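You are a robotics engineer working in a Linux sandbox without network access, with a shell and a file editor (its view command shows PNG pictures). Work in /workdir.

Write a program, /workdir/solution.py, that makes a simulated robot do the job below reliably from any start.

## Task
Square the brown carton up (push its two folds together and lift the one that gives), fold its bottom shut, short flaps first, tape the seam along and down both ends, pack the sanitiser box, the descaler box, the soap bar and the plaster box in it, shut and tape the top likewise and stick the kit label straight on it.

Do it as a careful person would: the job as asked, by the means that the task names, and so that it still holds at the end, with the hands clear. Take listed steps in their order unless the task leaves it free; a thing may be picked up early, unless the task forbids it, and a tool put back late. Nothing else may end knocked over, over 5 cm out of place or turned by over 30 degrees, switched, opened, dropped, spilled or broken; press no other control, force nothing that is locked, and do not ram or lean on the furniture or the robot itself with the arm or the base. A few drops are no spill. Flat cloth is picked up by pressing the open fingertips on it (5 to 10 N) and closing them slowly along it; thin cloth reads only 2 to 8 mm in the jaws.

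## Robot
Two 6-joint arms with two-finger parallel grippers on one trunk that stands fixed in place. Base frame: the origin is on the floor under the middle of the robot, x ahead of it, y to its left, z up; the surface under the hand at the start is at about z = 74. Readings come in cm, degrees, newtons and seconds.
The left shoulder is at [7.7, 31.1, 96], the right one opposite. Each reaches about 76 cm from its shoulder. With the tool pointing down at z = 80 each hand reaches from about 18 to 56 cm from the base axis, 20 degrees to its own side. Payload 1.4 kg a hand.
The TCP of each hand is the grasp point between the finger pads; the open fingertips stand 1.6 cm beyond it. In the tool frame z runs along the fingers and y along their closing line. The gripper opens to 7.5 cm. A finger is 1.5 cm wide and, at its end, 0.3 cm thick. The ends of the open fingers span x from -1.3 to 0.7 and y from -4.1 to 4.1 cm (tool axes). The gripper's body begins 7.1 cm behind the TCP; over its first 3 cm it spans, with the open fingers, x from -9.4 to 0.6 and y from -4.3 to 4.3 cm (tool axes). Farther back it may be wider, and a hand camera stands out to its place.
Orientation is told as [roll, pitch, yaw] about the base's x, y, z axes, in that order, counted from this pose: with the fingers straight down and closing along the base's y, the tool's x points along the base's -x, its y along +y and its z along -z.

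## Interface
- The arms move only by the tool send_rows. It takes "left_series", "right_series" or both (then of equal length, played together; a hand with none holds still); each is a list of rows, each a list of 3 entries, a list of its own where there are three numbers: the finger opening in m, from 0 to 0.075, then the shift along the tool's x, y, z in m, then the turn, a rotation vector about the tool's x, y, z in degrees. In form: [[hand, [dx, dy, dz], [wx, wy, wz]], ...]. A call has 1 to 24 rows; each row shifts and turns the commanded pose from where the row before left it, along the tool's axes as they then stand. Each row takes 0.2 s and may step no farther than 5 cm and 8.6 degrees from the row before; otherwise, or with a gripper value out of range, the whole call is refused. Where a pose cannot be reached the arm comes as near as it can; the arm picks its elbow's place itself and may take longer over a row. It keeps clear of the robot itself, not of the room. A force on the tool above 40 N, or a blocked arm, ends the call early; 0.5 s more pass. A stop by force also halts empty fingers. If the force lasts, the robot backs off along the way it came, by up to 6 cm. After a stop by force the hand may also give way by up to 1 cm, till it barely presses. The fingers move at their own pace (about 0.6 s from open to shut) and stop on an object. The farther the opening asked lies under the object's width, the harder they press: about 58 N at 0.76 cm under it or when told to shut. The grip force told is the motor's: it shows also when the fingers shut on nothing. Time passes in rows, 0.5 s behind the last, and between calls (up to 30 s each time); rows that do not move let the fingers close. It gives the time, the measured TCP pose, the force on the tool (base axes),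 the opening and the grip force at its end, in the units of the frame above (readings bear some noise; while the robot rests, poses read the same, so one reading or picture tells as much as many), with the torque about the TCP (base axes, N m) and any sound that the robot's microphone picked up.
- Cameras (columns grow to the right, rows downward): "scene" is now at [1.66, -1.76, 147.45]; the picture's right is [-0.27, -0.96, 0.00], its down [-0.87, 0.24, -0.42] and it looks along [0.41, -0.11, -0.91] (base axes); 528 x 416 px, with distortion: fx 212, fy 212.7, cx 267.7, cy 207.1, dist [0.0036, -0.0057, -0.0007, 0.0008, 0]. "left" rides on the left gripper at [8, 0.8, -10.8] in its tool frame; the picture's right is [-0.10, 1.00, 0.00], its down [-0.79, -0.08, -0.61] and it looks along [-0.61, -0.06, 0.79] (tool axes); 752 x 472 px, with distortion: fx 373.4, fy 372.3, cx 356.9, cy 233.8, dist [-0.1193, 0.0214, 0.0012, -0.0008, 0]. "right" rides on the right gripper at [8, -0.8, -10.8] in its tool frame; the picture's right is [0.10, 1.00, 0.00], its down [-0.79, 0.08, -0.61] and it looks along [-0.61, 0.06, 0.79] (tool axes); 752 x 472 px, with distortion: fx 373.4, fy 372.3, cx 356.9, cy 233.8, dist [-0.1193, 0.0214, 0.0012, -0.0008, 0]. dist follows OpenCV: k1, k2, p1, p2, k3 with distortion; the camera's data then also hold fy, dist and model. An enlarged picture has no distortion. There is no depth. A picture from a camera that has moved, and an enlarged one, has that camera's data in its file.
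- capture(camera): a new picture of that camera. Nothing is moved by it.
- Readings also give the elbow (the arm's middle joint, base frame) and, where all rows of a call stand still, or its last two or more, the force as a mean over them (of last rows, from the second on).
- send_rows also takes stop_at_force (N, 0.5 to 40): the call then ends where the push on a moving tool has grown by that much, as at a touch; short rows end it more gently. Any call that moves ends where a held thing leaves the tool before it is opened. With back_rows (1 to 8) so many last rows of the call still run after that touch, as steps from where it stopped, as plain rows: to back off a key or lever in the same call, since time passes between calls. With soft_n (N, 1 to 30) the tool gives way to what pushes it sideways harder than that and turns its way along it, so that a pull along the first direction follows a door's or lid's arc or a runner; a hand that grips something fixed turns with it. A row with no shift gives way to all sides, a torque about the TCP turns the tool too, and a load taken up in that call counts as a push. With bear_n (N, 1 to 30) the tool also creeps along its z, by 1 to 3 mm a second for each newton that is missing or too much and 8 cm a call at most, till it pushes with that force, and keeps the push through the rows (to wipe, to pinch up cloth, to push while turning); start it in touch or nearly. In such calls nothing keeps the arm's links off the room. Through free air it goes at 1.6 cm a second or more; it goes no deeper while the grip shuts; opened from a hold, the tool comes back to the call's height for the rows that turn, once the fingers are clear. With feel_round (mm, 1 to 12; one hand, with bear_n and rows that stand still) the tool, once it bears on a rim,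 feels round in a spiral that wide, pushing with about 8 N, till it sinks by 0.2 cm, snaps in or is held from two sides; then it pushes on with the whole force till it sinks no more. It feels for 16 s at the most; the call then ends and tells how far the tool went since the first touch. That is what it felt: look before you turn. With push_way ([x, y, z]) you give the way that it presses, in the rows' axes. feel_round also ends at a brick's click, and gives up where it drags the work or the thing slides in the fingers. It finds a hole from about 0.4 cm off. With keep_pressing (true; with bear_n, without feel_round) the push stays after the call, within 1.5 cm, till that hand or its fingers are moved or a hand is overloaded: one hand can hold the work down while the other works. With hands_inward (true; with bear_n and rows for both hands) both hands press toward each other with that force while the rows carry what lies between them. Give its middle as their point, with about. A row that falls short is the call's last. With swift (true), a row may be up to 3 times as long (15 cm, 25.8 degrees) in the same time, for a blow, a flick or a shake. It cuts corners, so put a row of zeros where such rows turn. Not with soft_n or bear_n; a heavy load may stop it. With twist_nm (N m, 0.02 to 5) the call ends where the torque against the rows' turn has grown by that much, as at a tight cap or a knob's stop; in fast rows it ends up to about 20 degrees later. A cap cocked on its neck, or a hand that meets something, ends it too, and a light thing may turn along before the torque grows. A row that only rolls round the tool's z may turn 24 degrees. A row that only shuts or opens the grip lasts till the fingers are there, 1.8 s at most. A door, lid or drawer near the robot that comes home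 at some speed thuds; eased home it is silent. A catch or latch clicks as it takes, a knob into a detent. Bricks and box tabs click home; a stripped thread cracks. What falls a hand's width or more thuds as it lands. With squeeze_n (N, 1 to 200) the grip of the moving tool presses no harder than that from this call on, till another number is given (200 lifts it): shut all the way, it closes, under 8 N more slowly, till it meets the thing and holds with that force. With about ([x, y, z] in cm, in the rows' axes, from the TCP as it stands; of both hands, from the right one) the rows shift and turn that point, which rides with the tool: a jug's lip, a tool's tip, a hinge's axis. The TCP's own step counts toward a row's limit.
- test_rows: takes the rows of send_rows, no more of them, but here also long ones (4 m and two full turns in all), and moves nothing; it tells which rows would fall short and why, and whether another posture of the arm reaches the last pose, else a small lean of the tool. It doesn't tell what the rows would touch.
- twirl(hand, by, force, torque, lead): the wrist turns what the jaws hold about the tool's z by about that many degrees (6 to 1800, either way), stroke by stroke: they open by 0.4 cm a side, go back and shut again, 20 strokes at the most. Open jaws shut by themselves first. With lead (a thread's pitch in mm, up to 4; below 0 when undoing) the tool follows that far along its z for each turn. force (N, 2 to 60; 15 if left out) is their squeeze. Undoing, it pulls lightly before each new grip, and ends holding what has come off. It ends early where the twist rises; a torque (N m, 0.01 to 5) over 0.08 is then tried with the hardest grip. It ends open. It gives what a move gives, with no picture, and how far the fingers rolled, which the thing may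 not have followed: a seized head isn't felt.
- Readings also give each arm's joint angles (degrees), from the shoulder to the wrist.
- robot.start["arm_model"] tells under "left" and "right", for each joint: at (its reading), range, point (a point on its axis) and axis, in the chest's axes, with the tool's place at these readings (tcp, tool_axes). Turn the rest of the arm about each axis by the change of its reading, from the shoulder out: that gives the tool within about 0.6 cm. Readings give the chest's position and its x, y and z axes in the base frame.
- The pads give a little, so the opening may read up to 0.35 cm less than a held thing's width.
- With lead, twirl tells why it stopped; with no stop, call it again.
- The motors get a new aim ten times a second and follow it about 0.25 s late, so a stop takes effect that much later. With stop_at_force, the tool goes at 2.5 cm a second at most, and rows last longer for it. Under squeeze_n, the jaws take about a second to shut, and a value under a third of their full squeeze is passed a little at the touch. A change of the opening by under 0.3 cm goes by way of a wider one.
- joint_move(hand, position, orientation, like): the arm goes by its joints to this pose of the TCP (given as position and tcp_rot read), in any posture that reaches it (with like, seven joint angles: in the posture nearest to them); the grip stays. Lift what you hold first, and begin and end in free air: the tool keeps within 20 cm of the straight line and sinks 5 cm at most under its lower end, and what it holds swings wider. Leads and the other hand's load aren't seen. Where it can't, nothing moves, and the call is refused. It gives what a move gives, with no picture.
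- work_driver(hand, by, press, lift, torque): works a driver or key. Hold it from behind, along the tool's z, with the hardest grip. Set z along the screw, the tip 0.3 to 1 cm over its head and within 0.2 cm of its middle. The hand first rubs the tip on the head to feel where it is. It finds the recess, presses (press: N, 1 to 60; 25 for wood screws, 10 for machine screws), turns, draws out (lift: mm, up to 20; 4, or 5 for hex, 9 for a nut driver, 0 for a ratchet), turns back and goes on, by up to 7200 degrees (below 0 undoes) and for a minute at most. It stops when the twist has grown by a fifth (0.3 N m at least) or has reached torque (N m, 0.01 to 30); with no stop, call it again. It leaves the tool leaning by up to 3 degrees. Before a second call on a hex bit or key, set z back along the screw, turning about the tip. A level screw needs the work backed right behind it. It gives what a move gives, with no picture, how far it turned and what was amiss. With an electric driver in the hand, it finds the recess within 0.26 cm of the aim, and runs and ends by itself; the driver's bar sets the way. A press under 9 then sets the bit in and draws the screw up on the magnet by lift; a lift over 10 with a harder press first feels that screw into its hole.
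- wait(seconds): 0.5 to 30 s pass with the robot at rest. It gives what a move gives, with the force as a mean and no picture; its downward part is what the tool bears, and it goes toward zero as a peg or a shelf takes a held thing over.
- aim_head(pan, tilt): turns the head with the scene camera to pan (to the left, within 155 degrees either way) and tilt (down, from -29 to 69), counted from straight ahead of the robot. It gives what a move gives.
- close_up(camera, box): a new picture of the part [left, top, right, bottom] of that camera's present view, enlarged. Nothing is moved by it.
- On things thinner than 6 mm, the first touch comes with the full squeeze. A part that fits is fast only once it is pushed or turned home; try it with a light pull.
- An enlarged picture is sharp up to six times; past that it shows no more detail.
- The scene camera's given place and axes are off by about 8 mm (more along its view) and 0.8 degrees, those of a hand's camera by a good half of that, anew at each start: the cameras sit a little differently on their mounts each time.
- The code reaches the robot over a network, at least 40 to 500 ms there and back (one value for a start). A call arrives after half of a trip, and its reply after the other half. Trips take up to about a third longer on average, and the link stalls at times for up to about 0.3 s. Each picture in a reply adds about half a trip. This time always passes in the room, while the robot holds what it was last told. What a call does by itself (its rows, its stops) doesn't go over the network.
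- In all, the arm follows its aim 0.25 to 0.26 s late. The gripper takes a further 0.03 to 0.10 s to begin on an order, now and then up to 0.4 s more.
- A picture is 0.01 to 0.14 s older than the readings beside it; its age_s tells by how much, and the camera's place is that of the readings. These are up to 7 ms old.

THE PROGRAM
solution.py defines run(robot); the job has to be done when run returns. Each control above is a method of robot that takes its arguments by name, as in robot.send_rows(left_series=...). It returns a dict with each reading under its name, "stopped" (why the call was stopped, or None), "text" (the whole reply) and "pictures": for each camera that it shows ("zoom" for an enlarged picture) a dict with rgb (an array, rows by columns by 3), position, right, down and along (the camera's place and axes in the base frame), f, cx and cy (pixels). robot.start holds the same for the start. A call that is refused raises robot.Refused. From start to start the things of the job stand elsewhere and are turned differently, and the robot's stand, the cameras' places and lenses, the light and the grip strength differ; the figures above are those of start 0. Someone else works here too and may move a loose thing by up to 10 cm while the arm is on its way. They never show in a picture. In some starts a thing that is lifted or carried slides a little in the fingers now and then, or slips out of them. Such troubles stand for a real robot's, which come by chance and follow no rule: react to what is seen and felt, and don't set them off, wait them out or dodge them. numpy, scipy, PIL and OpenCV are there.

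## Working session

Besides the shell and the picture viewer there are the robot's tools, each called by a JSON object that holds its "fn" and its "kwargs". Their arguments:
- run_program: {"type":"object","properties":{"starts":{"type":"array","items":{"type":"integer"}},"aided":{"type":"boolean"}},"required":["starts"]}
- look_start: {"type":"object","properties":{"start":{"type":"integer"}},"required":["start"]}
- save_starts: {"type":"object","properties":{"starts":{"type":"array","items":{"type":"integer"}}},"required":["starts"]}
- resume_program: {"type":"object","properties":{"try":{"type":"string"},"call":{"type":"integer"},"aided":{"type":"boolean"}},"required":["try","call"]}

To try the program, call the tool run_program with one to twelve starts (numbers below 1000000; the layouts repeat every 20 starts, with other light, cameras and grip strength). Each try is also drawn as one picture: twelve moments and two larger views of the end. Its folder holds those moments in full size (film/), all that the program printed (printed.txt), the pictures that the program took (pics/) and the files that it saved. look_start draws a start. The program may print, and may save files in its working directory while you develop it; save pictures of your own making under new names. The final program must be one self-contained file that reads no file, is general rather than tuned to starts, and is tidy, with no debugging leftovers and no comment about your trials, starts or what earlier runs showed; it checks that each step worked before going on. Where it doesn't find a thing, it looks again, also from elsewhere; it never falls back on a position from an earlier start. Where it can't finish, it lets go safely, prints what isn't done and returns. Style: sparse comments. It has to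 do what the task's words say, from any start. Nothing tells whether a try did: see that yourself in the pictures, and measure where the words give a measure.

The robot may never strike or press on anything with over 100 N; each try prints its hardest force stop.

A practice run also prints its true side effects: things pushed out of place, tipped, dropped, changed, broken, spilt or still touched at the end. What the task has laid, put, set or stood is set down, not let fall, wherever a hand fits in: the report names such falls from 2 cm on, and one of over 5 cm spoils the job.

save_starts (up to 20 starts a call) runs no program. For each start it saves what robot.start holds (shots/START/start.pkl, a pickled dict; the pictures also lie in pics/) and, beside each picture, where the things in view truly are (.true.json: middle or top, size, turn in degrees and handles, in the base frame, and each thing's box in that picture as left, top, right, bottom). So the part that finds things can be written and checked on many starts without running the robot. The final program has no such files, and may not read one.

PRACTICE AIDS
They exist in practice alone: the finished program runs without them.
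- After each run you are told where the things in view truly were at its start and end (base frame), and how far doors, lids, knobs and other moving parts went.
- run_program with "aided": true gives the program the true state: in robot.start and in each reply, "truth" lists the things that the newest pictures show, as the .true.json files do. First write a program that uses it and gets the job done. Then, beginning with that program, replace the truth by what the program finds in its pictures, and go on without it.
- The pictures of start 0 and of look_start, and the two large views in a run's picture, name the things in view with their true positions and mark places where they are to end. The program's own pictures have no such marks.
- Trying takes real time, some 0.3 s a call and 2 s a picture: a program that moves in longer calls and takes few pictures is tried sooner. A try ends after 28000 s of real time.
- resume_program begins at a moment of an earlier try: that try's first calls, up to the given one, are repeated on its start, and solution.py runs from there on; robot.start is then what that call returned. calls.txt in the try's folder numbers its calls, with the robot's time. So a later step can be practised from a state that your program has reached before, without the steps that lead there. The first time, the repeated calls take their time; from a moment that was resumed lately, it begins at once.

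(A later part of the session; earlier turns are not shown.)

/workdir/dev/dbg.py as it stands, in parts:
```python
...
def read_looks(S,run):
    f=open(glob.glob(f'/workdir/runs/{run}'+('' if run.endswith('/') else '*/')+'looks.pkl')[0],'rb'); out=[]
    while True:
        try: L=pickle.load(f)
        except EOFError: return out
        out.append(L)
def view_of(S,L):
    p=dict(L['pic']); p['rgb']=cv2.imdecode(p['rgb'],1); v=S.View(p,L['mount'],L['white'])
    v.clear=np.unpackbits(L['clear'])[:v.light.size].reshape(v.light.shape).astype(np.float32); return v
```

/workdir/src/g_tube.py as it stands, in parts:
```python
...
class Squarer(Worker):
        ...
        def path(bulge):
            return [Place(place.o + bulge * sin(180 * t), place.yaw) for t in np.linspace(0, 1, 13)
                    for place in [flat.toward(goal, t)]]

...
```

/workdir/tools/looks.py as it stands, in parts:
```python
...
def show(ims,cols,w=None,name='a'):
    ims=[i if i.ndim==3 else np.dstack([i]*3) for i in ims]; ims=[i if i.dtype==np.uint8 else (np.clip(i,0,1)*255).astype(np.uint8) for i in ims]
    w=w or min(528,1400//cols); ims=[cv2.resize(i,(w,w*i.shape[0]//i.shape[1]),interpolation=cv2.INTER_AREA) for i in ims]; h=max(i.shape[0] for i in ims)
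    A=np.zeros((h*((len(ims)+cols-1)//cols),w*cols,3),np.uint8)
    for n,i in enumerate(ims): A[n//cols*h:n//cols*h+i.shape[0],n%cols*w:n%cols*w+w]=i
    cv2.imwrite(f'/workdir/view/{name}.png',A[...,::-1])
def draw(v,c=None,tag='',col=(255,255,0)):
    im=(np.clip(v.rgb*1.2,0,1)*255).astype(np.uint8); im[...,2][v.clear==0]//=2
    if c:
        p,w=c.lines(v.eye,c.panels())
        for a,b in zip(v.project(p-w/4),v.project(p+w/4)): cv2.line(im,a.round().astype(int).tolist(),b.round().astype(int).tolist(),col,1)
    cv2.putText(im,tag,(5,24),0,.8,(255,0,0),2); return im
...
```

```bash
cd /workdir; cat src/f_watch.py
```

```text
# ---------------------------------------------------------------- looking

class Watcher(Mover):
    """The robot with its cameras and what it has last seen."""

    PARK = {name: Way(vec(26, 47 * side, 102), Rz(30 * side) @ Ry(-15) @ DOWN) for name, side in ((LEFT, 1), (RIGHT, -1))}
    PLATE = cuboid(vec(0, 0, 86), np.eye(3), vec(16.5, 31, 3.5))
    HAND_EYE, HAND_GAZE = vec(8, 0, -10.8), frame(vec(-0.61, 0, 0.79), X)
    REGIONS = [(vec(46, -14, TABLE), vec(28, 56, 0)), (vec(42, 16, TABLE), vec(24, 32, 4)),
               (vec(50, -52, TABLE), vec(26, 40, 0))]
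    POSTURES = [(-20, 35, 100, 60, 45, 95), (0, 0, 100, 65, 70, 5), (25, -5, 100, 65, 70, -20), (55, 40, 60, 30, 55, 45),
                (45, 55, 70, 5, 55, 50), (55, 45, 80, 10, 50, -15), (50, -5, 155, -30, 70, -95), (15, 35, 80, 50, 55, -30),
                (-5, 30, 85, 70, 70, -70)]
    MOUNT_SPREAD, ZERO_SPREAD = vec(0.6, 0.6, 0.9, 0.7, 0.7, 0.7), vec(0.5, 0.45, 0.45, 1.8, 1.8, 1.8)

    def __init__(self, robot):
        super().__init__(robot)
        self.mount, self.white, self.whole = np.zeros(6), 255.0, None
        self.carton = self.gun = self.home = self.label = self.edge = None
        self.goods, self.board = {}, []
        self.match = 1.0

    def park(self, *names):
        away = {name: norm(self.hands[name].goal.p - self.PARK[name].p) for name in names or HANDS}
        for name in sorted(away, key=away.get):
            if away[name] > 0.5:
                self.travel(name, self.PARK[name], step=4)
            self.align(name)

    def look(self, centre, half):
        """An enlarged picture from the head, with the robot itself blanked out."""
        box = self.whole.box(cuboid(centre, np.eye(3), half * np.ones(3)))
        view = View(self.call('close_up', camera='scene', box=box)['pictures']['zoom'], self.mount, self.white)
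        view.hide([self.PLATE])
        for name, hand in self.hands.items():
            shoulder, elbow = hand.arm.chain(hand.q)[0][:2]
            view.hide(balls=self.balls(name, hand.q, hand.opening) + vec(0, 0, 0, 1.1))
            view.hide(balls=np.c_[np.linspace(shoulder, elbow, 6), np.full(6, 5.5)])
        return view

    def peek(self, name):
        """A picture from a hand's camera."""
        hand, (height, width) = self.hands[name], self.robot.start['pictures'][name]['rgb'].shape[:2]
        picture = self.call('close_up', camera=name, box=[0, 0, width, height])['pictures']['zoom']
        view, turn = View(picture, white=white_of(picture['rgb'])), hand.R @ hand.told[1].T
        view.eye, view.R = hand.p + turn @ (view.eye - hand.told[0]), turn @ view.R
        return view

    def glance(self, name, target):
        """Takes a hand's camera over a point for a picture."""
        eye = vec(np.clip(target[0] - 6, 28, 42), target[1], TABLE + 34)
        axes = [frame(target - eye, X) @ Rz(roll) @ self.HAND_GAZE.T for roll in range(0, 360, 30)]
        ways = [Way(eye - R @ self.HAND_EYE, R, grip=7.5) for R in axes]
        self.travel(name, self.choose(name, ways, lambda way: [way]), hold=2)
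        view = self.peek(name)
        self.park(name)
        return view

    def sweep(self):
        """Pictures of the whole table, first from the head and then from the hands."""
        self.park()
        for region in self.REGIONS:
            yield self.look(*region)
        for name, x, y in (LEFT, 30, 5), (LEFT, 50, 10), (LEFT, 36, 32), (RIGHT, 42, -20), (RIGHT, 42, -52):
            yield self.glance(name, vec(x, y, TABLE))

    def seek(self, what, find, half, last=None, views=()):
        """Finds a thing where it last was or else anywhere on the table, and then looks at it closely."""
        found = find(self.look(last.o + 3 * Z, half)) if last else None
        if found and norm(found.o - last.o) < 3:
            return found
        for view in itertools.chain(views, self.sweep()):
            found = find(view)
            if found:
                return find(self.look(found.o + 3 * Z, half)) or found
        raise Trouble(f'the {what} was not found')

    def calibrate(self):
        """Corrects the head camera's pose and the joints' zeros until the fingertips show where the arms have them."""
        seen, errors = [], np.zeros(18)
        spread = np.r_[self.MOUNT_SPREAD, self.ZERO_SPREAD, self.ZERO_SPREAD]

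        def arms(values):
            return {LEFT: Arm(LEFT, values[6:12]), RIGHT: Arm(RIGHT, values[12:])}

        def misses(values):
            true = arms(values)
            found = [(view.remount(values[:6]).project(true[name].pose(q + true[name].offsets)[0]) - pixel) / scale
                     for view, pixel, scale, name, q in seen]
            return np.r_[np.ravel(found) / 0.25, 0.5 * values / spread]
        self.things['unseen'] = [Block(vec(50, 0, TABLE), np.eye(3), vec(50, 100, 8))]
        for name, hand in self.hands.items():
            for q in self.POSTURES:
                self.travel(name, Way(*hand.arm.pose(vec(*q)), grip=0), step=4, hold=2)
                view, arm = self.look(hand.fingertip, vec(6, 6, 0)), arms(errors)[name]
                pixel = find_fingertip(view, *arm.pose(hand.q + arm.offsets), 3.5)
                if pixel is not None:
                    seen.append((view, pixel, view.scale(hand.p), name, hand.q))
                    errors = optimize.least_squares(misses, np.zeros(18), loss='soft_l1').x
                    self.mount = errors[:6]
            self.park(name)
        del self.things['unseen']
        fit = optimize.least_squares(misses, errors, loss='cauchy')
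        if (np.hypot(*fit.fun[:-18].reshape(-1, 2).T) < 2).sum() < 10:
            raise Trouble('the fingertips were not found in the pictures')
        self.mount = fit.x[:6]
        self.left.arm, self.right.arm = arms(fit.x).values()

    def survey(self):
        self.move(**{name: hand.swing(self.PARK[name]) for name, hand in self.hands.items()})
        self.park()
        self.call('aim_head', pan=-12, tilt=60)
        picture = self.call('capture', camera='scene')['pictures']['scene']
        self.white = white_of(picture['rgb'])
        self.whole = View(picture)
        if not self.left.arm.offsets.any():
            self.calibrate()
        self.whole.remount(self.mount)
        table, left, right = (self.look(*region) for region in self.REGIONS)
        self.see_flat([table])
        self.home = self.see_gun([right, table])
        self.see_label([left, table])
        self.board = [self.see_good(name, BOARD, [left, table]) for name in GOODS]
        self.edge = find_edge(table, self.carton)
        self.things['wall'] = [find_wall(right, self.gun).block((0, 30), (-80, 80), (0, 120))]
        table.hide([cuboid(block.centre, block.R, block.half + 1.5) for key in ('carton', 'gun', *GOODS)
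                    for block in self.things[key]])
        leaflet = find_leaflet(table)
        if leaflet:
            axes = leaflet.R @ Ry(22)
            self.things['leaflet'] = [Block(leaflet.o + axes @ vec(5, 0, 15), axes, vec(5, 22.5, 16))]

    def keep(self, carton):
        self.carton, self.things['carton'] = carton, carton.blocks()
        return carton

    def see_flat(self, views=()):
        self.match = 0.95
        return self.keep(self.seek('flat carton', find_flat, vec(21, 21, 0), self.carton, views))

    def see_carton(self, *guesses, flaps=(), corners=(), by_tape=False):
        """Fits the carton anew, as whichever of the guesses suits it best."""
        guesses = guesses or [self.carton]
        for half, turns in (19, (0,)), (32, range(-80, 100, 20)):
            fit = CartonFit(self.look(guesses[0].middle, vec(half, half, 6)))
            carton = max((fit.fit(guess, flaps, corners, guess.yaw + vec(*turns)) for guess in guesses),
                         key=lambda one: fit.score(one) + (by_tape and 10 * fit.tape_score(one)))
            self.match = fit.match(carton)
            if self.match > 0.86:
                return self.keep(carton) if half < 20 else self.refit(carton, flaps)
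            self.park()
        raise Trouble('the carton does not look as it should')

    def refit(self, carton, flaps=()):
        return self.keep(CartonFit(self.look(carton.middle, vec(19, 19, 6))).fit(carton, flaps))

    def confirm_carton(self):
        """Just before a touch: the carton must still be where it was seen."""
        fit = CartonFit(self.look(self.carton.middle, vec(21, 21, 6)))
        if fit.match(self.carton) < self.match - 0.07:
            now = fit.fit(self.carton, yaws=[self.carton.yaw])
            if norm(now.o - self.carton.o) > 1.2 or abs(now.yaw - self.carton.yaw) > 6:
                raise Trouble('the carton has been moved')

    def confirm(self, name, find, place, half, close=False):
        """Just before a grasp: if a thing seems to have left its place, the hand makes way for a clear look."""
        now = find(self.peek(name) if close else self.look(place.o + 3 * Z, half + vec(8, 8, 0)))
        if norm(now.o - place.o) > 1.5 if now else close:
            way = self.hands[name].goal
            self.park(name)
            now = find(self.look(place.o + 3 * Z, half))
            if not now or norm(now.o - place.o) > 1:
                raise Trouble('the thing to be taken has been moved')
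            self.travel(name, way)

    def keep_gun(self, gun):
        self.gun = gun
        self.things['gun'] = [gun.block((-6.2, 7), (-1.5, 1.5), (-9, 4.6)), gun.block((7, 18.2), (-3, 8), (-9, 5.8)),
                              gun.block((18, 24.6), (-4.6, 1), (-9, 5.4))]
        return gun

    def see_gun(self, views=()):
        return self.keep_gun(self.seek('tape gun', find_gun, vec(20, 20, 0), self.gun, views))

    def see_label(self, views=()):
        self.label = self.seek('label', find_label, vec(12, 12, 5), self.label, views)
        self.things['feeder'] = [self.label.block((-2.2, 9.8), (-6, 6), (-9, LABEL_HEIGHT))]
        return self.label

    def keep_good(self, good):
        self.goods[good.name], self.things[good.name] = good, [good.shape]
        return good

    def see_good(self, name, floor, views=()):
        def find(view):
            view.hide([cuboid(*block) for block in self.things.get('gun', ())])
            return find_good(view, name, floor)
        last = self.goods.get(name)
        good = self.keep_good(self.seek(name, find, vec(9, 9, 0), last, views))
        if floor and last and min(norm(good.o - other.o) for other in [last, *self.board]) > 7:
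            return self.see_good(name, 0)
        return good


class Worker(Watcher):
    """Tries steps again, with the hands brought clear in between."""

    def __init__(self, robot):
        super().__init__(robot)
        self.rescue, self.attempt = None, 1

    def insist(self, step, *arguments, tries=3):
        for self.attempt in range(1, tries + 1):
            self.left.most_lead = self.right.most_lead = Hand.MOST_LEAD
            try:
                return step(*arguments)
            except Trouble as trouble:
                print(f"{step.__name__.replace('_', ' ')}, try {self.attempt}: {trouble}")
                self.back_off()
        raise Trouble(f"'{step.__name__.replace('_', ' ')}' failed {tries} times")

    def back_off(self):
        """Sets down what is carried, lets go and parks, as far as each of these can be done."""
        rescue, self.rescue = self.rescue, None
        for action, *arguments in ((self.relax,), (rescue or self.relax,), (self.withdraw, LEFT), (self.withdraw, RIGHT),
                                   (self.park, RIGHT), (self.park, LEFT), (self.park, RIGHT)):
            with contextlib.suppress(Trouble):
                action(*arguments)

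    def relax(self):
        self.move(step=1.5, **{name: Way(hand.p, hand.R, 0 * Z if hand.goal.force[2] < 0 else hand.goal.force * Z)
                               for name, hand in self.hands.items()})

    def withdraw(self, name):
        hand = self.hands[name]
        self.loads[name] = self.loads[name][:0]
        if self.clearance(name, [hand.q], hand.opening, ('arm', 'stand')).min() < 4:
            self.set_grip(name, min(7.5, hand.opening + 1.5))
            back = 2 * Z - 6 * hand.R[:, 2]
            if gaps(self.balls(name, hand.q, hand.opening), self.things['stand']).min() < 2.5:
                back[0] = 1.5
            self.move(step=1.5, **{name: Way(hand.p + back)})

    def go(self, name, ways, **options):
        self.move(**{name: ways}, **options)
```

```bash
cd /workdir; cat > /tmp/a.py <<'E'
import sys; sys.path.insert(0,'/workdir/tools')
from looks import *
Ls=dbg.read_looks(S,'116_start55/')
ims=[]
for k in (27,34,47,48,49,50):
    v=dbg.view_of(S,Ls[k-1]); ims.append(draw(v,None,f"{k} {Ls[k-1]['by']}"))
show(ims,3,460)
E
python /tmp/a.py; cat src/e_things.py | sed -n 1,215p
```

```text
# ---------------------------------------------------------------- the carton

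NEAR, PORT, FAR, STARBOARD = range(4)
LYING, INVERTED, UPRIGHT, FACING, AVERTED = 'lying', 'inverted', 'upright', 'facing', 'averted'
ON_END = {FACING: -90, AVERTED: 90}
LONG, SHORT, FLAP = 10.17, 7.17, 7.15


class Carton(Place):
    """The carton about its middle: u along its long walls, corner the angle between two walls, and the
    flaps' angles (0 straight, 90 shut) at the end that is up or, when it lies, to the right of u."""

    def __init__(self, stance, values):
        super().__init__(values[:2], values[2])
        self.stance, self.values = stance, np.array(values, float)
        self.corner, self.flaps = values[3], self.values[4:]
        self.axes = self.R @ Rx(90 * (stance == LYING)) @ Ry(ON_END.get(stance, 0))
        height = {LYING: 0.3 + SHORT * sin(self.corner), INVERTED: 12.2, UPRIGHT: 5.25}.get(stance, LONG + 0.2)
        self.middle = self.o + height * Z
        self.rim = height + 5.05
        self.top = self.rim + 0.25

    def changed(self, place=None, corner=None, flaps=(), stance=None):
        values = self.values.copy()
        if place:
            values[:3] = *place.o[:2], place.yaw
        if corner:
            values[3] = corner
        for side, angle in dict(flaps).items():
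            values[4 + side] = angle
        return Carton(stance or self.stance, values)

    def panels(self):
        """Four walls and their flaps, each as a corner and its two sides."""
        s, t = LONG * X, SHORT * vec(cos(self.corner), sin(self.corner), 0)
        corners = [-s - t, t - s, s + t, s - t, -s - t]
        panels = []
        for side, angle in enumerate(self.flaps):
            first, run = corners[side], corners[side + 1] - corners[side]
            way, rim = unit(run), 4.7 + 0.35 * (side % 2)
            inward = vec(way[1], -way[0], 0)
            panels += [(first - 5.05 * Z, run, (5.05 + rim) * Z),
                       (first + 0.35 * way + rim * Z, run - 0.7 * way, FLAP * (inward * sin(angle) + Z * cos(angle)))]
            if self.stance in (LYING, INVERTED):
                panels.append((first + 0.35 * way - 5.05 * Z, run - 0.7 * way, (5.05 - rim - FLAP) * Z))
        panels = np.array(panels) @ self.axes.T
        panels[:, 0] += self.middle
        return panels

    def solids(self, panels=None):
        panels = self.panels() if panels is None else panels
        normals = np.cross(panels[:, 1], panels[:, 2])
        normals *= 0.18 / np.linalg.norm(normals, axis=1, keepdims=True)
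        faces = np.array([(1, 0, 0), (1, 1, 0), (1, 0, 1), (1, 1, 1)]) @ panels
        return np.concatenate([faces + normals[:, None], faces - normals[:, None]], axis=1)

    def blocks(self):
        return [Block(first + (a + b) / 2, frame(np.cross(a, b), a), vec(norm(a) / 2, norm(b) / 2, 0.2))
                for first, a, b in self.panels()]

    def seam(self, end):
        """The middle line of a strip over the upper (1) or lower (-1) end: its near tail, its length and its far
        tail, each as points and the way that they face."""
        tail, along = np.linspace(0.8, 3.2, 4)[:, None], np.linspace(-9, 9, 19)[:, None]
        near, far = ((side * 10.35 * X + end * (5.25 - tail) * Z, side * X) for side in (-1, 1))
        return [(self.middle + points @ self.axes.T, self.axes @ normal)
                for points, normal in (near, (along * X + end * 5.25 * Z, end * Z), far)]

    def lines(self, eye, panels):
        """Points on the panels' edges that show from the eye, each with its piece of the edge."""
        t = (np.arange(7) + 0.5) / 7
        mix = np.array([(1, a, b) for a, b in zip(np.r_[t, 0 * t, 0 * t + 1], np.r_[0 * t + 1, t, t])])
        points = (mix @ panels).reshape(-1, 3)
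        ways = panels[:, [1] * 7 + [2] * 14].reshape(-1, 3) / 7
        rays = (eye - points) / np.linalg.norm(eye - points, axis=1, keepdims=True)
        dual = np.linalg.inv(np.stack([panels[:, 1], panels[:, 2], np.cross(panels[:, 1], panels[:, 2])], axis=1))
        start, slope = (points - panels[:, :1]) @ dual, rays @ dual
        reach = -start[..., 2] / (slope[..., 2] + 1e-12)
        hit = start[..., :2] + reach[..., None] * slope[..., :2]
        shown = ~((reach > 0.45) & (abs(hit - 0.5) < 0.5).all(axis=2)).any(axis=0)
        return points[shown], ways[shown]


class CartonFit:
    """Fits the carton's outline and edges to one picture."""

    STEPS = vec(0.7, 0.7, 3, 3, 8, 8, 8, 8)

    def __init__(self, view):
        self.view = view
        self.card, self.tape = view.tint(CARD), view.tint(TAPE)
        self.evidence = (2 * self.card + self.tape - 1) * view.clear
        self.strength = view.edges()

    def score(self, carton):
        panels = carton.panels()
        strength, length = self.strength(*carton.lines(self.view.eye, panels))
        outline = self.view.total(self.evidence, carton.solids(panels)) / self.view.scale(carton.middle) ** 2
        return outline + 0.8 * (strength - 0.3) @ length

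    def polish(self, carton, free, rounds=2):
        def made(x):
            values = carton.values.copy()
            values[free] = x
            return Carton(carton.stance, values)
        return made(climb(lambda x: self.score(made(x)), carton.values[free], self.STEPS[free], rounds))

    def search(self, guess, yaws):
        """The guess at each of these yaws, laid over the largest patch of card."""
        z = guess.middle[2]
        return [Carton(guess.stance, self.view.centred(lambda pose: Carton(guess.stance, pose).solids(),
                                                       np.r_[0, 0, yaw, guess.values[3:]], pixels, z))
                for _, pixels in self.view.blobs(self.card, z, 3.5)[:1] for yaw in yaws]

    def fit(self, guess, flaps=(), corners=(), yaws=()):
        """The best fit; flaps names those that may have moved."""
        guesses = [guess.changed(corner=corner) for corner in corners] or [guess]
        guesses += [found for one in guesses for found in self.search(one, yaws)]
        best = max((self.polish(one, [0, 1, 2], 1) for one in sorted(guesses, key=self.score)[-3:]), key=self.score)
        lying = best.stance == LYING
        for _ in range(2):
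            for side in flaps:
                best = best.changed(flaps={side: self.flap_angle(best, side)})
            best = self.polish(best, [0, 1, 2] + [3] * int(best.corner > 10) + [4 + side for side in flaps if lying])
        return best

    def flap_angle(self, carton, side):
        """By the flutes in the flap's cut edge, which show unless it lies about level, and else by its outline."""
        if carton.stance == LYING:
            angles = np.arange(-60, 1, 2.5)
        else:
            flap, angles = Flap(carton, side), np.arange(-100, 45) if side == NEAR else np.arange(-60, 100)
            along = np.outer(np.arange(-5.5, 5.5, 0.09), flap.along)
            lines = np.array([flap.point(angle, FLAP) for angle in angles])[:, None] + along
            light, card = (self.view.sample(image, lines) for image in (self.view.light, self.card))
            ripple = np.median(abs(light[:, 3:] - light[:, :-3]), axis=1) * card.mean(axis=1)
            best, last = angles[ripple.argmax()], carton.flaps[side]
            if ripple.max() > (0.13 if side == NEAR else 0.055):
                return best
            if side == NEAR and (last < -30 or last < 30 and best < -55):
                return angles[(ripple * (abs(angles + 74) < 14)).argmax()]
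            angles = np.arange(55, 101, 2.5) if side == NEAR else np.arange(-50, 91, 5)
        return max(angles, key=lambda angle: self.score(carton.changed(flaps={side: angle})) + 10 * (angle > 82 and side != NEAR))

    def taped(self, carton, points, shine=1):
        """At which points of its middle line the carton is of a deeper colour, or shinier, than to both sides."""
        view = self.view
        depth = np.log((view.rgb[..., 0] + 0.02) / (view.rgb[..., 2] + 0.02))

        def excess(image):
            left, *middle, right = (view.sample(image, points + b * carton.v) for b in (-5, -1, 1, 5))
            return np.array(middle) - (left + right) / 2
        return (excess(depth) + shine * np.maximum(0, excess(view.light)) > 0.12).all(axis=0)

    def tape_score(self, carton):
        """How far the strip on the bottom shows where this stance has it."""
        return sum((2 * self.taped(carton, points, 0) - 1).sum()
                   for points, normal in carton.seam(1 if carton.stance == INVERTED else -1)
                   if normal @ (self.view.eye - points[0]) > 0)

    def match(self, carton):
        """How much of the fitted outline is card, and how much of the card round it is in that outline."""
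        brown, solids = np.maximum(self.card, self.tape), carton.solids()
        inside = self.view.total(self.card * self.view.clear, solids)
        around = self.view.total(self.card * self.view.clear, [carton.middle + 1.25 * (s - carton.middle) for s in solids]
                                 + list(solids))
        return min(self.view.share(brown, solids), inside / max(1, around))


# ---------------------------------------------------------------- the other things

GOODS = {'sanitiser box': (GREEN, vec(8.2, 4.6, 3.6)), 'descaler box': (RED, vec(7.8, 4.4, 3.0)),
         'soap bar': (ORANGE, vec(7.5, 4.6, 2.6)), 'plaster box': (BLUE, vec(7.0, 4.2, 2.8))}
CIRCLE = np.array([(cos(a), sin(a), 0) for a in range(0, 360, 15)])
GUN_HANDLE = cuboid(vec(0.1, 0, 0), np.eye(3), vec(6.2, 1.1, 1.5))
GUN_ROLL = np.vstack([vec(12.7, 2.6, w) + 5.4 * CIRCLE for w in (-2.4, 2.4)])
GUN_ROLLER = vec(23.3, -3.2, 0)
GUN_WEB = np.linspace((20, -3.9, 0), (23.6, -4.5, 0), 12)
GUN_HEIGHT = 2.9
LABEL = np.array([(a, b, 0) for a in (-4.5, 4.5) for b in (-3, 3)], float)
LABEL_HEIGHT = 7.5
BOARD = 0.8


class Good(Place):
    """One of the goods, lying with its length along u at some height over the table."""

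    def __init__(self, name, origin, yaw, floor, size=None):
        super().__init__(origin, yaw)
        self.name, self.floor, self.size = name, floor, GOODS[name][1] if size is None else size
        self.middle = self(0, 0, floor + self.size[2] / 2)
        self.shape = Block(self.middle, self.R, self.size / 2)

    def at(self, origin, yaw, floor):
        return Good(self.name, origin, yaw, floor, self.size)


def fit_outline(view, mask, solids_of, starts, core_of=None):
    """The x, y and yaw at which solids best hold a mask and their core is best filled by it."""
    inside, outside = mask * view.clear, (1 - mask) * view.clear

    def score(pose):
        return view.total(inside, solids_of(pose)) - view.total(outside, (core_of or solids_of)(pose))
    return climb(score, max(starts, key=score), (0.5, 0.5, 4), 3)


def find_flat(view):
    """The flat carton; the slots between its flaps tell which way round it lies."""
    fit = CartonFit(view)
    carton = fit.fit(Carton(LYING, (0, 0, 0, 3.5, 0, 0, 0, 0)), yaws=range(0, 180, 10))

    def slots(one):
        lines = np.array([[one(a, side * b, 1.1) for side in (-1, 1) for b in range(6, 12)]
```

View /workdir/view/a.png

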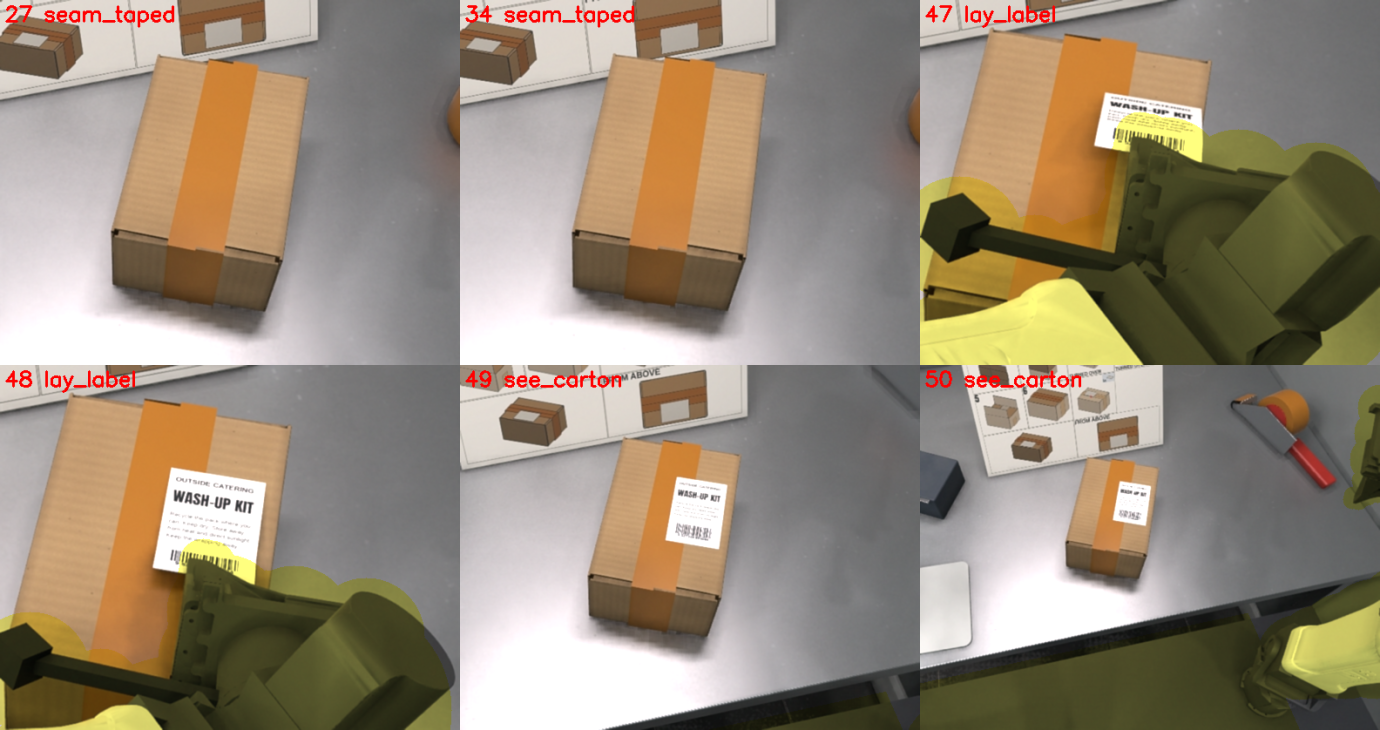

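```bash
cd /workdir; grep -E "^ +(82[2-6]|88[4-7]) R" runs/116_start55/log.txt | cut -c1-110; echo; grep -E "^ +(32[6-9]|33[01]) R" runs/115_start55/log.txt | cut -c1-110; echo; grep -E "^ +(95[0-9]) [LR]" runs/116_start55/log.txt | cut -c1-120; echo; grep -E "^ +(63[0-9]|64[0-9]) [LR]" runs/116_start55/log.txt | cut -c1-150; cat runs/116_start55/printed.txt | tail -5
```

```text
   822 R [-22.3   0.7  27.3] err [-0.5 -0.3 -1.5] [-1.  3. -0.] F [ 1. -1. -5.] o 2.18 ld 2.5 btf=90 bw=92 rtf
   823 R [-23.5   0.7  24.4] err [ 0.6 -0.7 -1. ] [-2.  0. -3.] F [-5.  3. -2.] o 2.18 ld 3.6 btf=90 bw=92 rtf
   824 R [-22.7   0.7  21.3] err [ 0.4 -0.6 -0.8] [-3. -0. -1.] F [-7.  2. -1.] o 2.18 ld 3.6 btf=90 bw=92 rtf
   825 R [-19.8   0.7  23.1] err [ 0.7 -0.8 -0.6] [-3. -2. -2.] F [-6.  3. -7.] o 2.18 ld 5.8 btf=90 bw=92 rtf
   826 R [-20.9   0.7  33.9] err [-0.2  0.2  0. ] [ 1. -0.  0.] F [-1.  0. -6.] o 2.18 ld 3.6 btf=90 bw=92 rtf
   884 R [-22.    0.7  27.6] err [-0.6 -0.8 -1.5] [-1.  4.  0.] F [ 1. -0. -3.] o 2.17 ld 2.4 btf=90 bw=92 rtf
   885 R [-23.2   0.7  24.7] err [ 0.5 -0.7 -1.1] [-2.  1. -2.] F [-5.  2. -4.] o 2.17 ld 4.2 btf=90 bw=92 rtf
   886 R [-22.7   0.7  21.6] err [ 0.4 -0.6 -0.7] [-2.  0. -1.] F [-7.  2. -2.] o 2.17 ld 4.1 btf=90 bw=92 rtf
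   887 R [-19.8   0.7  23.4] err [ 0.5 -0.8 -0.6] [-3. -1. -2.] F [-8.  2. -3.] o 2.17 ld 6.9 btf=90 bw=92 rtf

   326 R [-21.5   0.7  34.3] err [-0.2 -0.1 -0.1] [1. 0. 0.] F [2. 0. 3.] o 2.18 ld 3.4 bbf=90 bw=93 lbf=90 fb
   327 R [-22.2   0.7  34.2] err [-0.6 -0.8 -2.8] [-2.  5. -1.] F [ 0. -0. -4.] o 2.18 ld 3.2 bbf=90 bw=93 lbf
   328 R [-23.4   0.7  30.6] err [ 1.  -0.7  0.3] [-0. -2. -3.] F [-3. -0. -4.] o 2.18 ld 5.4 bbf=90 bw=93 lbf
   329 R [-22.    0.7  28.2] err [ 0.5 -0.5  0. ] [-0. -1. -2.] F [-7.  2. -2.] o 2.18 ld 5.6 bbf=90 bw=93 lbf
   330 R [-19.1   0.7  30. ] err [ 0.8 -0.4 -0.7] [-3. -2. -2.] F [-6.  2. -6.] o 2.18 ld 8.2 bbf=90 bw=93 lbf
   331 R [-20.2   0.7  40.8] err [-0.   0.3 -0.2] [1. 0. 0.] F [-2.  1. -6.] o 2.18 ld 3.9 bbf=90 bw=93 lbf=90

   950 R [-20.9   0.7  33.9] err [-0.1  0.2  0.1] [ 0.  0. -0.] F [-1. -0. -6.] o 2.17 ld 3.8 btf=90 bw=92 rtf=90 ftf=90
   951 L [-2.5 12.7 15.7] err [ 0.1  0.  -0.6] [ 0.  1. -0.] F [ 1. -1. -1.] o 0.0 ld 2.3 btf=90 bw=92 rtf=90 ltf=90 ftf
   952 L [-43.9  52.9  28. ] err [0.1 0.  0.1] [ 0. -0.  0.] F [ 2. -0.  1.] o 0.0 ld 1.1 rtf=90 rw=88 btf=90 ftf=90 bw=
   955 R [ 11.2 -36.7  14.2] err [1.1 0.3 2.5] [ 0. -5.  0.] F [ 1. -1. -1.] o 0.02 ld 0.0 ftf=90 ltf=90 fbf=90 lw=88 lb
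   956 L [-44.   52.8  27.9] err [0. 0. 0.] [0. 0. 0.] F [-0.  1. -0.] o 0.0 ld 0.0 ftf=90 ltf=90 fbf=90 lw=88 lbf=90 rt
   956 R [ 12.3 -36.4  16.7] err [ 0. -0.  0.] [0. 0. 0.] F [ 1. -1. -1.] o 0.02 ld 0.0
   958 R [ -6.9 -33.5  28. ] err [-0.3 -0.   0.6] [-1. -1. -1.] F [ 1. -1.  1.] o 0.02 ld 0.8 ftf=90 rtf=90 rw=88 ltf=90

   630 L [-12.7   0.8  15.4] err [-0.3  0.2 -0.3] [0. 0. 0.] F [-4.  4. -2.] o 0.0 ld 2.6 rtf=-21 lw=87 rw=87 lbf=90 rbf=90 bw=93 C[ 44.9 -17.8  79.3]
   630 R [10.2 -0.9 14.5] err [-0.3 -0.1 -0.2] [0. 1. 0.] F [ 0. -1.  6.] o 0.26 ld 4.3
   631 L [-11.7   1.1  15.8] err [ 0.7 -0.   0.8] [-1. -1.  0.] F [-3.  3.  0.] o 0.0 ld 2.2 rtf=7 lw=87 rw=87 lbf=90 rbf=90 bw=93 C[ 44.9 -17.8  79.3
   631 R [10.2 -0.9 14.5] err [-0.4 -0.1 -0.2] [0. 1. 0.] F [ 2. -2.  8.] o 0.26 ld 5.1
   632 L [-9.6  1.2 15.6] err [ 0.6 -0.1  0.5] [-2. -1.  0.] F [-3.  4.  0.] o 0.0 ld 0.9 rtf=30 lw=87 rw=87 lbf=90 bw=93 rbf=90 C[ 44.9 -17.8  79.3] 
   632 R [10.2 -0.9 14.5] err [-0.4 -0.1 -0.2] [0. 1. 0.] F [ 0. -2.  7.] o 0.26 ld 5.1
   633 L [-7.9  1.3 14.7] err [ 0.4 -0.1  0.3] [-1. -1. -0.] F [-3.  3.  2.] o 0.0 ld 1.4 rtf=50 lw=87 rw=87 bw=93 rbf=90 lbf=90 C[ 44.9 -17.8  79.3] 
   633 R [10.2 -0.9 14.5] err [-0.4 -0.1 -0.2] [0. 1. 0.] F [-0. -1.  6.] o 0.26 ld 4.8
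   634 L [-7.4  1.3 14.2] err [ 0.3 -0.2  0.1] [-1. -0. -0.] F [-3.  4.  2.] o 0.0 ld 1.9 rtf=58 lw=87 rw=87 bw=93 rbf=90 lbf=90 C[ 44.9 -17.8  79.3] 
   634 R [10.2 -0.9 14.5] err [-0.3 -0.1 -0.2] [0. 1. 0.] F [-2. -1.  7.] o 0.26 ld 4.3
   635 L [-12.5   1.1  20. ] err [-0.1  0.2 -0.6] [1. 0. 0.] F [ 0. -0. -1.] o 0.0 ld 1.6 rtf=8 lw=87 rw=87 lbf=90 bw=93 fbf=90 C[ 44.9 -17.9  79.3] -
   637 L [-2.4  0.1 15.2] err [-0.2  0.  -0.1] [ 0. -0. -1.] F [-4.  4. -1.] o 0.0 ld 0.8 lw=87 bw=93 rw=87 lbf=90 bbf=90 fbf=90 C[ 44.9 -17.9  79.3] 
   638 L [-6.1  0.1 14.7] err [-0.4  0.1 -0.5] [1. 1. 0.] F [ 2. -3. -0.] o 0.0 ld 1.5 lw=87 rw=87 bw=93 lbf=90 bbf=90 fbf=90 C[ 44.9 -17.9  79.3] -29
   639 L [-6.1  0.1 14.7] err [ 0.   0.  -0.2] [-0. -0.  0.] F [ 0.  1. -1.] o 0.0 ld 2.4 lw=87 rw=87 bw=93 lbf=90 bbf=90 fbf=90 C[ 44.9 -17.9  79.3] 
   640 L [-5.8  0.1 12.3] err [-0.   0.1 -0.1] [ 0. -0.  1.] F [ 0. -0.  2.] o 0.0 ld 1.4 rw=87 lw=87 bw=93 bbf=90 fbf=90 lbf=90 C[ 44.9 -17.9  79.3] 
   641 L [-6.   0.1 10.6] err [ 1.2 -0.1  1.5] [-2. -3.  1.] F [ 2. -1. 10.] o 0.0 ld 6.8 rw=87 lw=87 bw=93 bbf=90 fbf=90 lbf=90 C[ 44.9 -17.9  79.3] 
   641 R [10.1 -0.8 14.5] err [-0.1 -0.2 -0.2] [0. 1. 0.] F [0. 1. 7.] o 0.26 ld 3.3
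   642 L [-6.1  0.2 10.3] err [ 2.  -0.1  1.8] [-3. -4.  1.] F [ 3. -2. 11.] o 0.0 ld 8.1 lw=87 rw=87 bw=93 bbf=90 fbf=90 lbf=90 C[ 44.9 -17.9  79.2] 
   642 R [10.1 -0.8 14.5] err [-0.1 -0.2 -0.2] [0. 1. 0.] F [-0.  0.  8.] o 0.26 ld 3.4
   643 L [-6.1  0.2 10.3] err [ 1.9 -0.1  1.7] [-3. -4.  1.] F [ 3. -2. 12.] o 0.0 ld 9.0 lw=87 rw=87 bw=93 bbf=90 fbf=90 lbf=90 C[ 44.9 -17.9  79.2] 
   643 R [10.1 -0.8 14.5] err [-0.1 -0.2 -0.2] [0. 1. 0.] F [-0.  1.  8.] o 0.26 ld 3.4
   644 L [-6.1  0.2 10.3] err [ 1.9 -0.1  1.7] [-3. -4.  1.] F [ 1. -1. 12.] o 0.0 ld 9.9 lw=87 rw=87 bw=93 bbf=90 fbf=90 lbf=90 C[ 44.9 -17.9  79.2] 
   644 R [10.1 -0.8 14.5] err [-0.1 -0.2 -0.2] [0. 1. 0.] F [-0.  2.  8.] o 0.26 ld 3.3
   645 L [-6.1  0.2 10.3] err [ 1.8 -0.1  1.6] [-3. -4.  1.] F [ 2. -2. 14.] o 0.0 ld 10.7 lw=87 rw=87 bw=93 bbf=90 fbf=90 lbf=90 C[ 44.9 -17.9  79.2]
   645 R [10.1 -0.8 14.5] err [-0.1 -0.1 -0.2] [0. 1. 0.] F [0. 1. 8.] o 0.26 ld 3.3
   646 L [-6.1  0.2 10.3] err [ 1.8 -0.1  1.6] [-3. -4.  1.] F [ 3. -3. 17.] o 0.0 ld 11.6 lw=87 rw=87 bw=93 bbf=90 fbf=90 lbf=90 C[ 44.9 -17.9  79.2]
   646 R [10.1 -0.8 14.5] err [-0.1 -0.1 -0.2] [0. 1. 0.] F [1. 1. 8.] o 0.26 ld 3.3
   647 L [-6.1  0.2 10.2] err [2.3 0.  2.1] [-3. -5.  1.] F [1. 1. 3.] o 0.0 ld 0.0 lw=87 rw=87 bw=93 bbf=90 fbf=90 lbf=90 C[ 44.9 -17.9  79.2] -29 up
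   647 R [10.1 -0.8 14.5] err [-0.  -0.1 -0.1] [0. 1. 0.] F [-0.  1.  3.] o 0.26 ld 0.0
   648 L [-3.8  0.2 12.4] err [ 0. -0.  0.] [-0. -0.  0.] F [-0.  1.  1.] o 0.0 ld 0.1 lw=87 rw=87 bw=93 bbf=90 fbf=90 lbf=90 C[ 44.9 -17.9  79.2] -29
   648 R [10.1 -0.9 14.5] err [0. 0. 0.] [0. 0. 0.] F [-0.  1.  1.] o 0.26 ld 0.0
   649 L [-3.8  0.2 12.4] err [-0. -0.  0.] [ 0. -0.  0.] F [ 0. -1.  1.] o 0.0 ld 0.2 lw=87 rw=87 bw=93 bbf=90 fbf=90 lbf=90 C[ 44.9 -17.9  79.2] -29
   649 R [10.1 -0.9 14.5] err [-0.  0. -0.] [-0.  0.  0.] F [-1.  0.  2.] o 0.26 ld 0.1
tape, try 2: the strip may not have stuck to the far wall
tape, try 3: a move was stopped: stopped in row 23 (right hand): the held thing left the tool; the commanded pose is now the measured one
rub label, try 1: the carton does not look as it should
rub label, try 2: the carton does not look as it should
rub label, try 3: the carton does not look as it should
```

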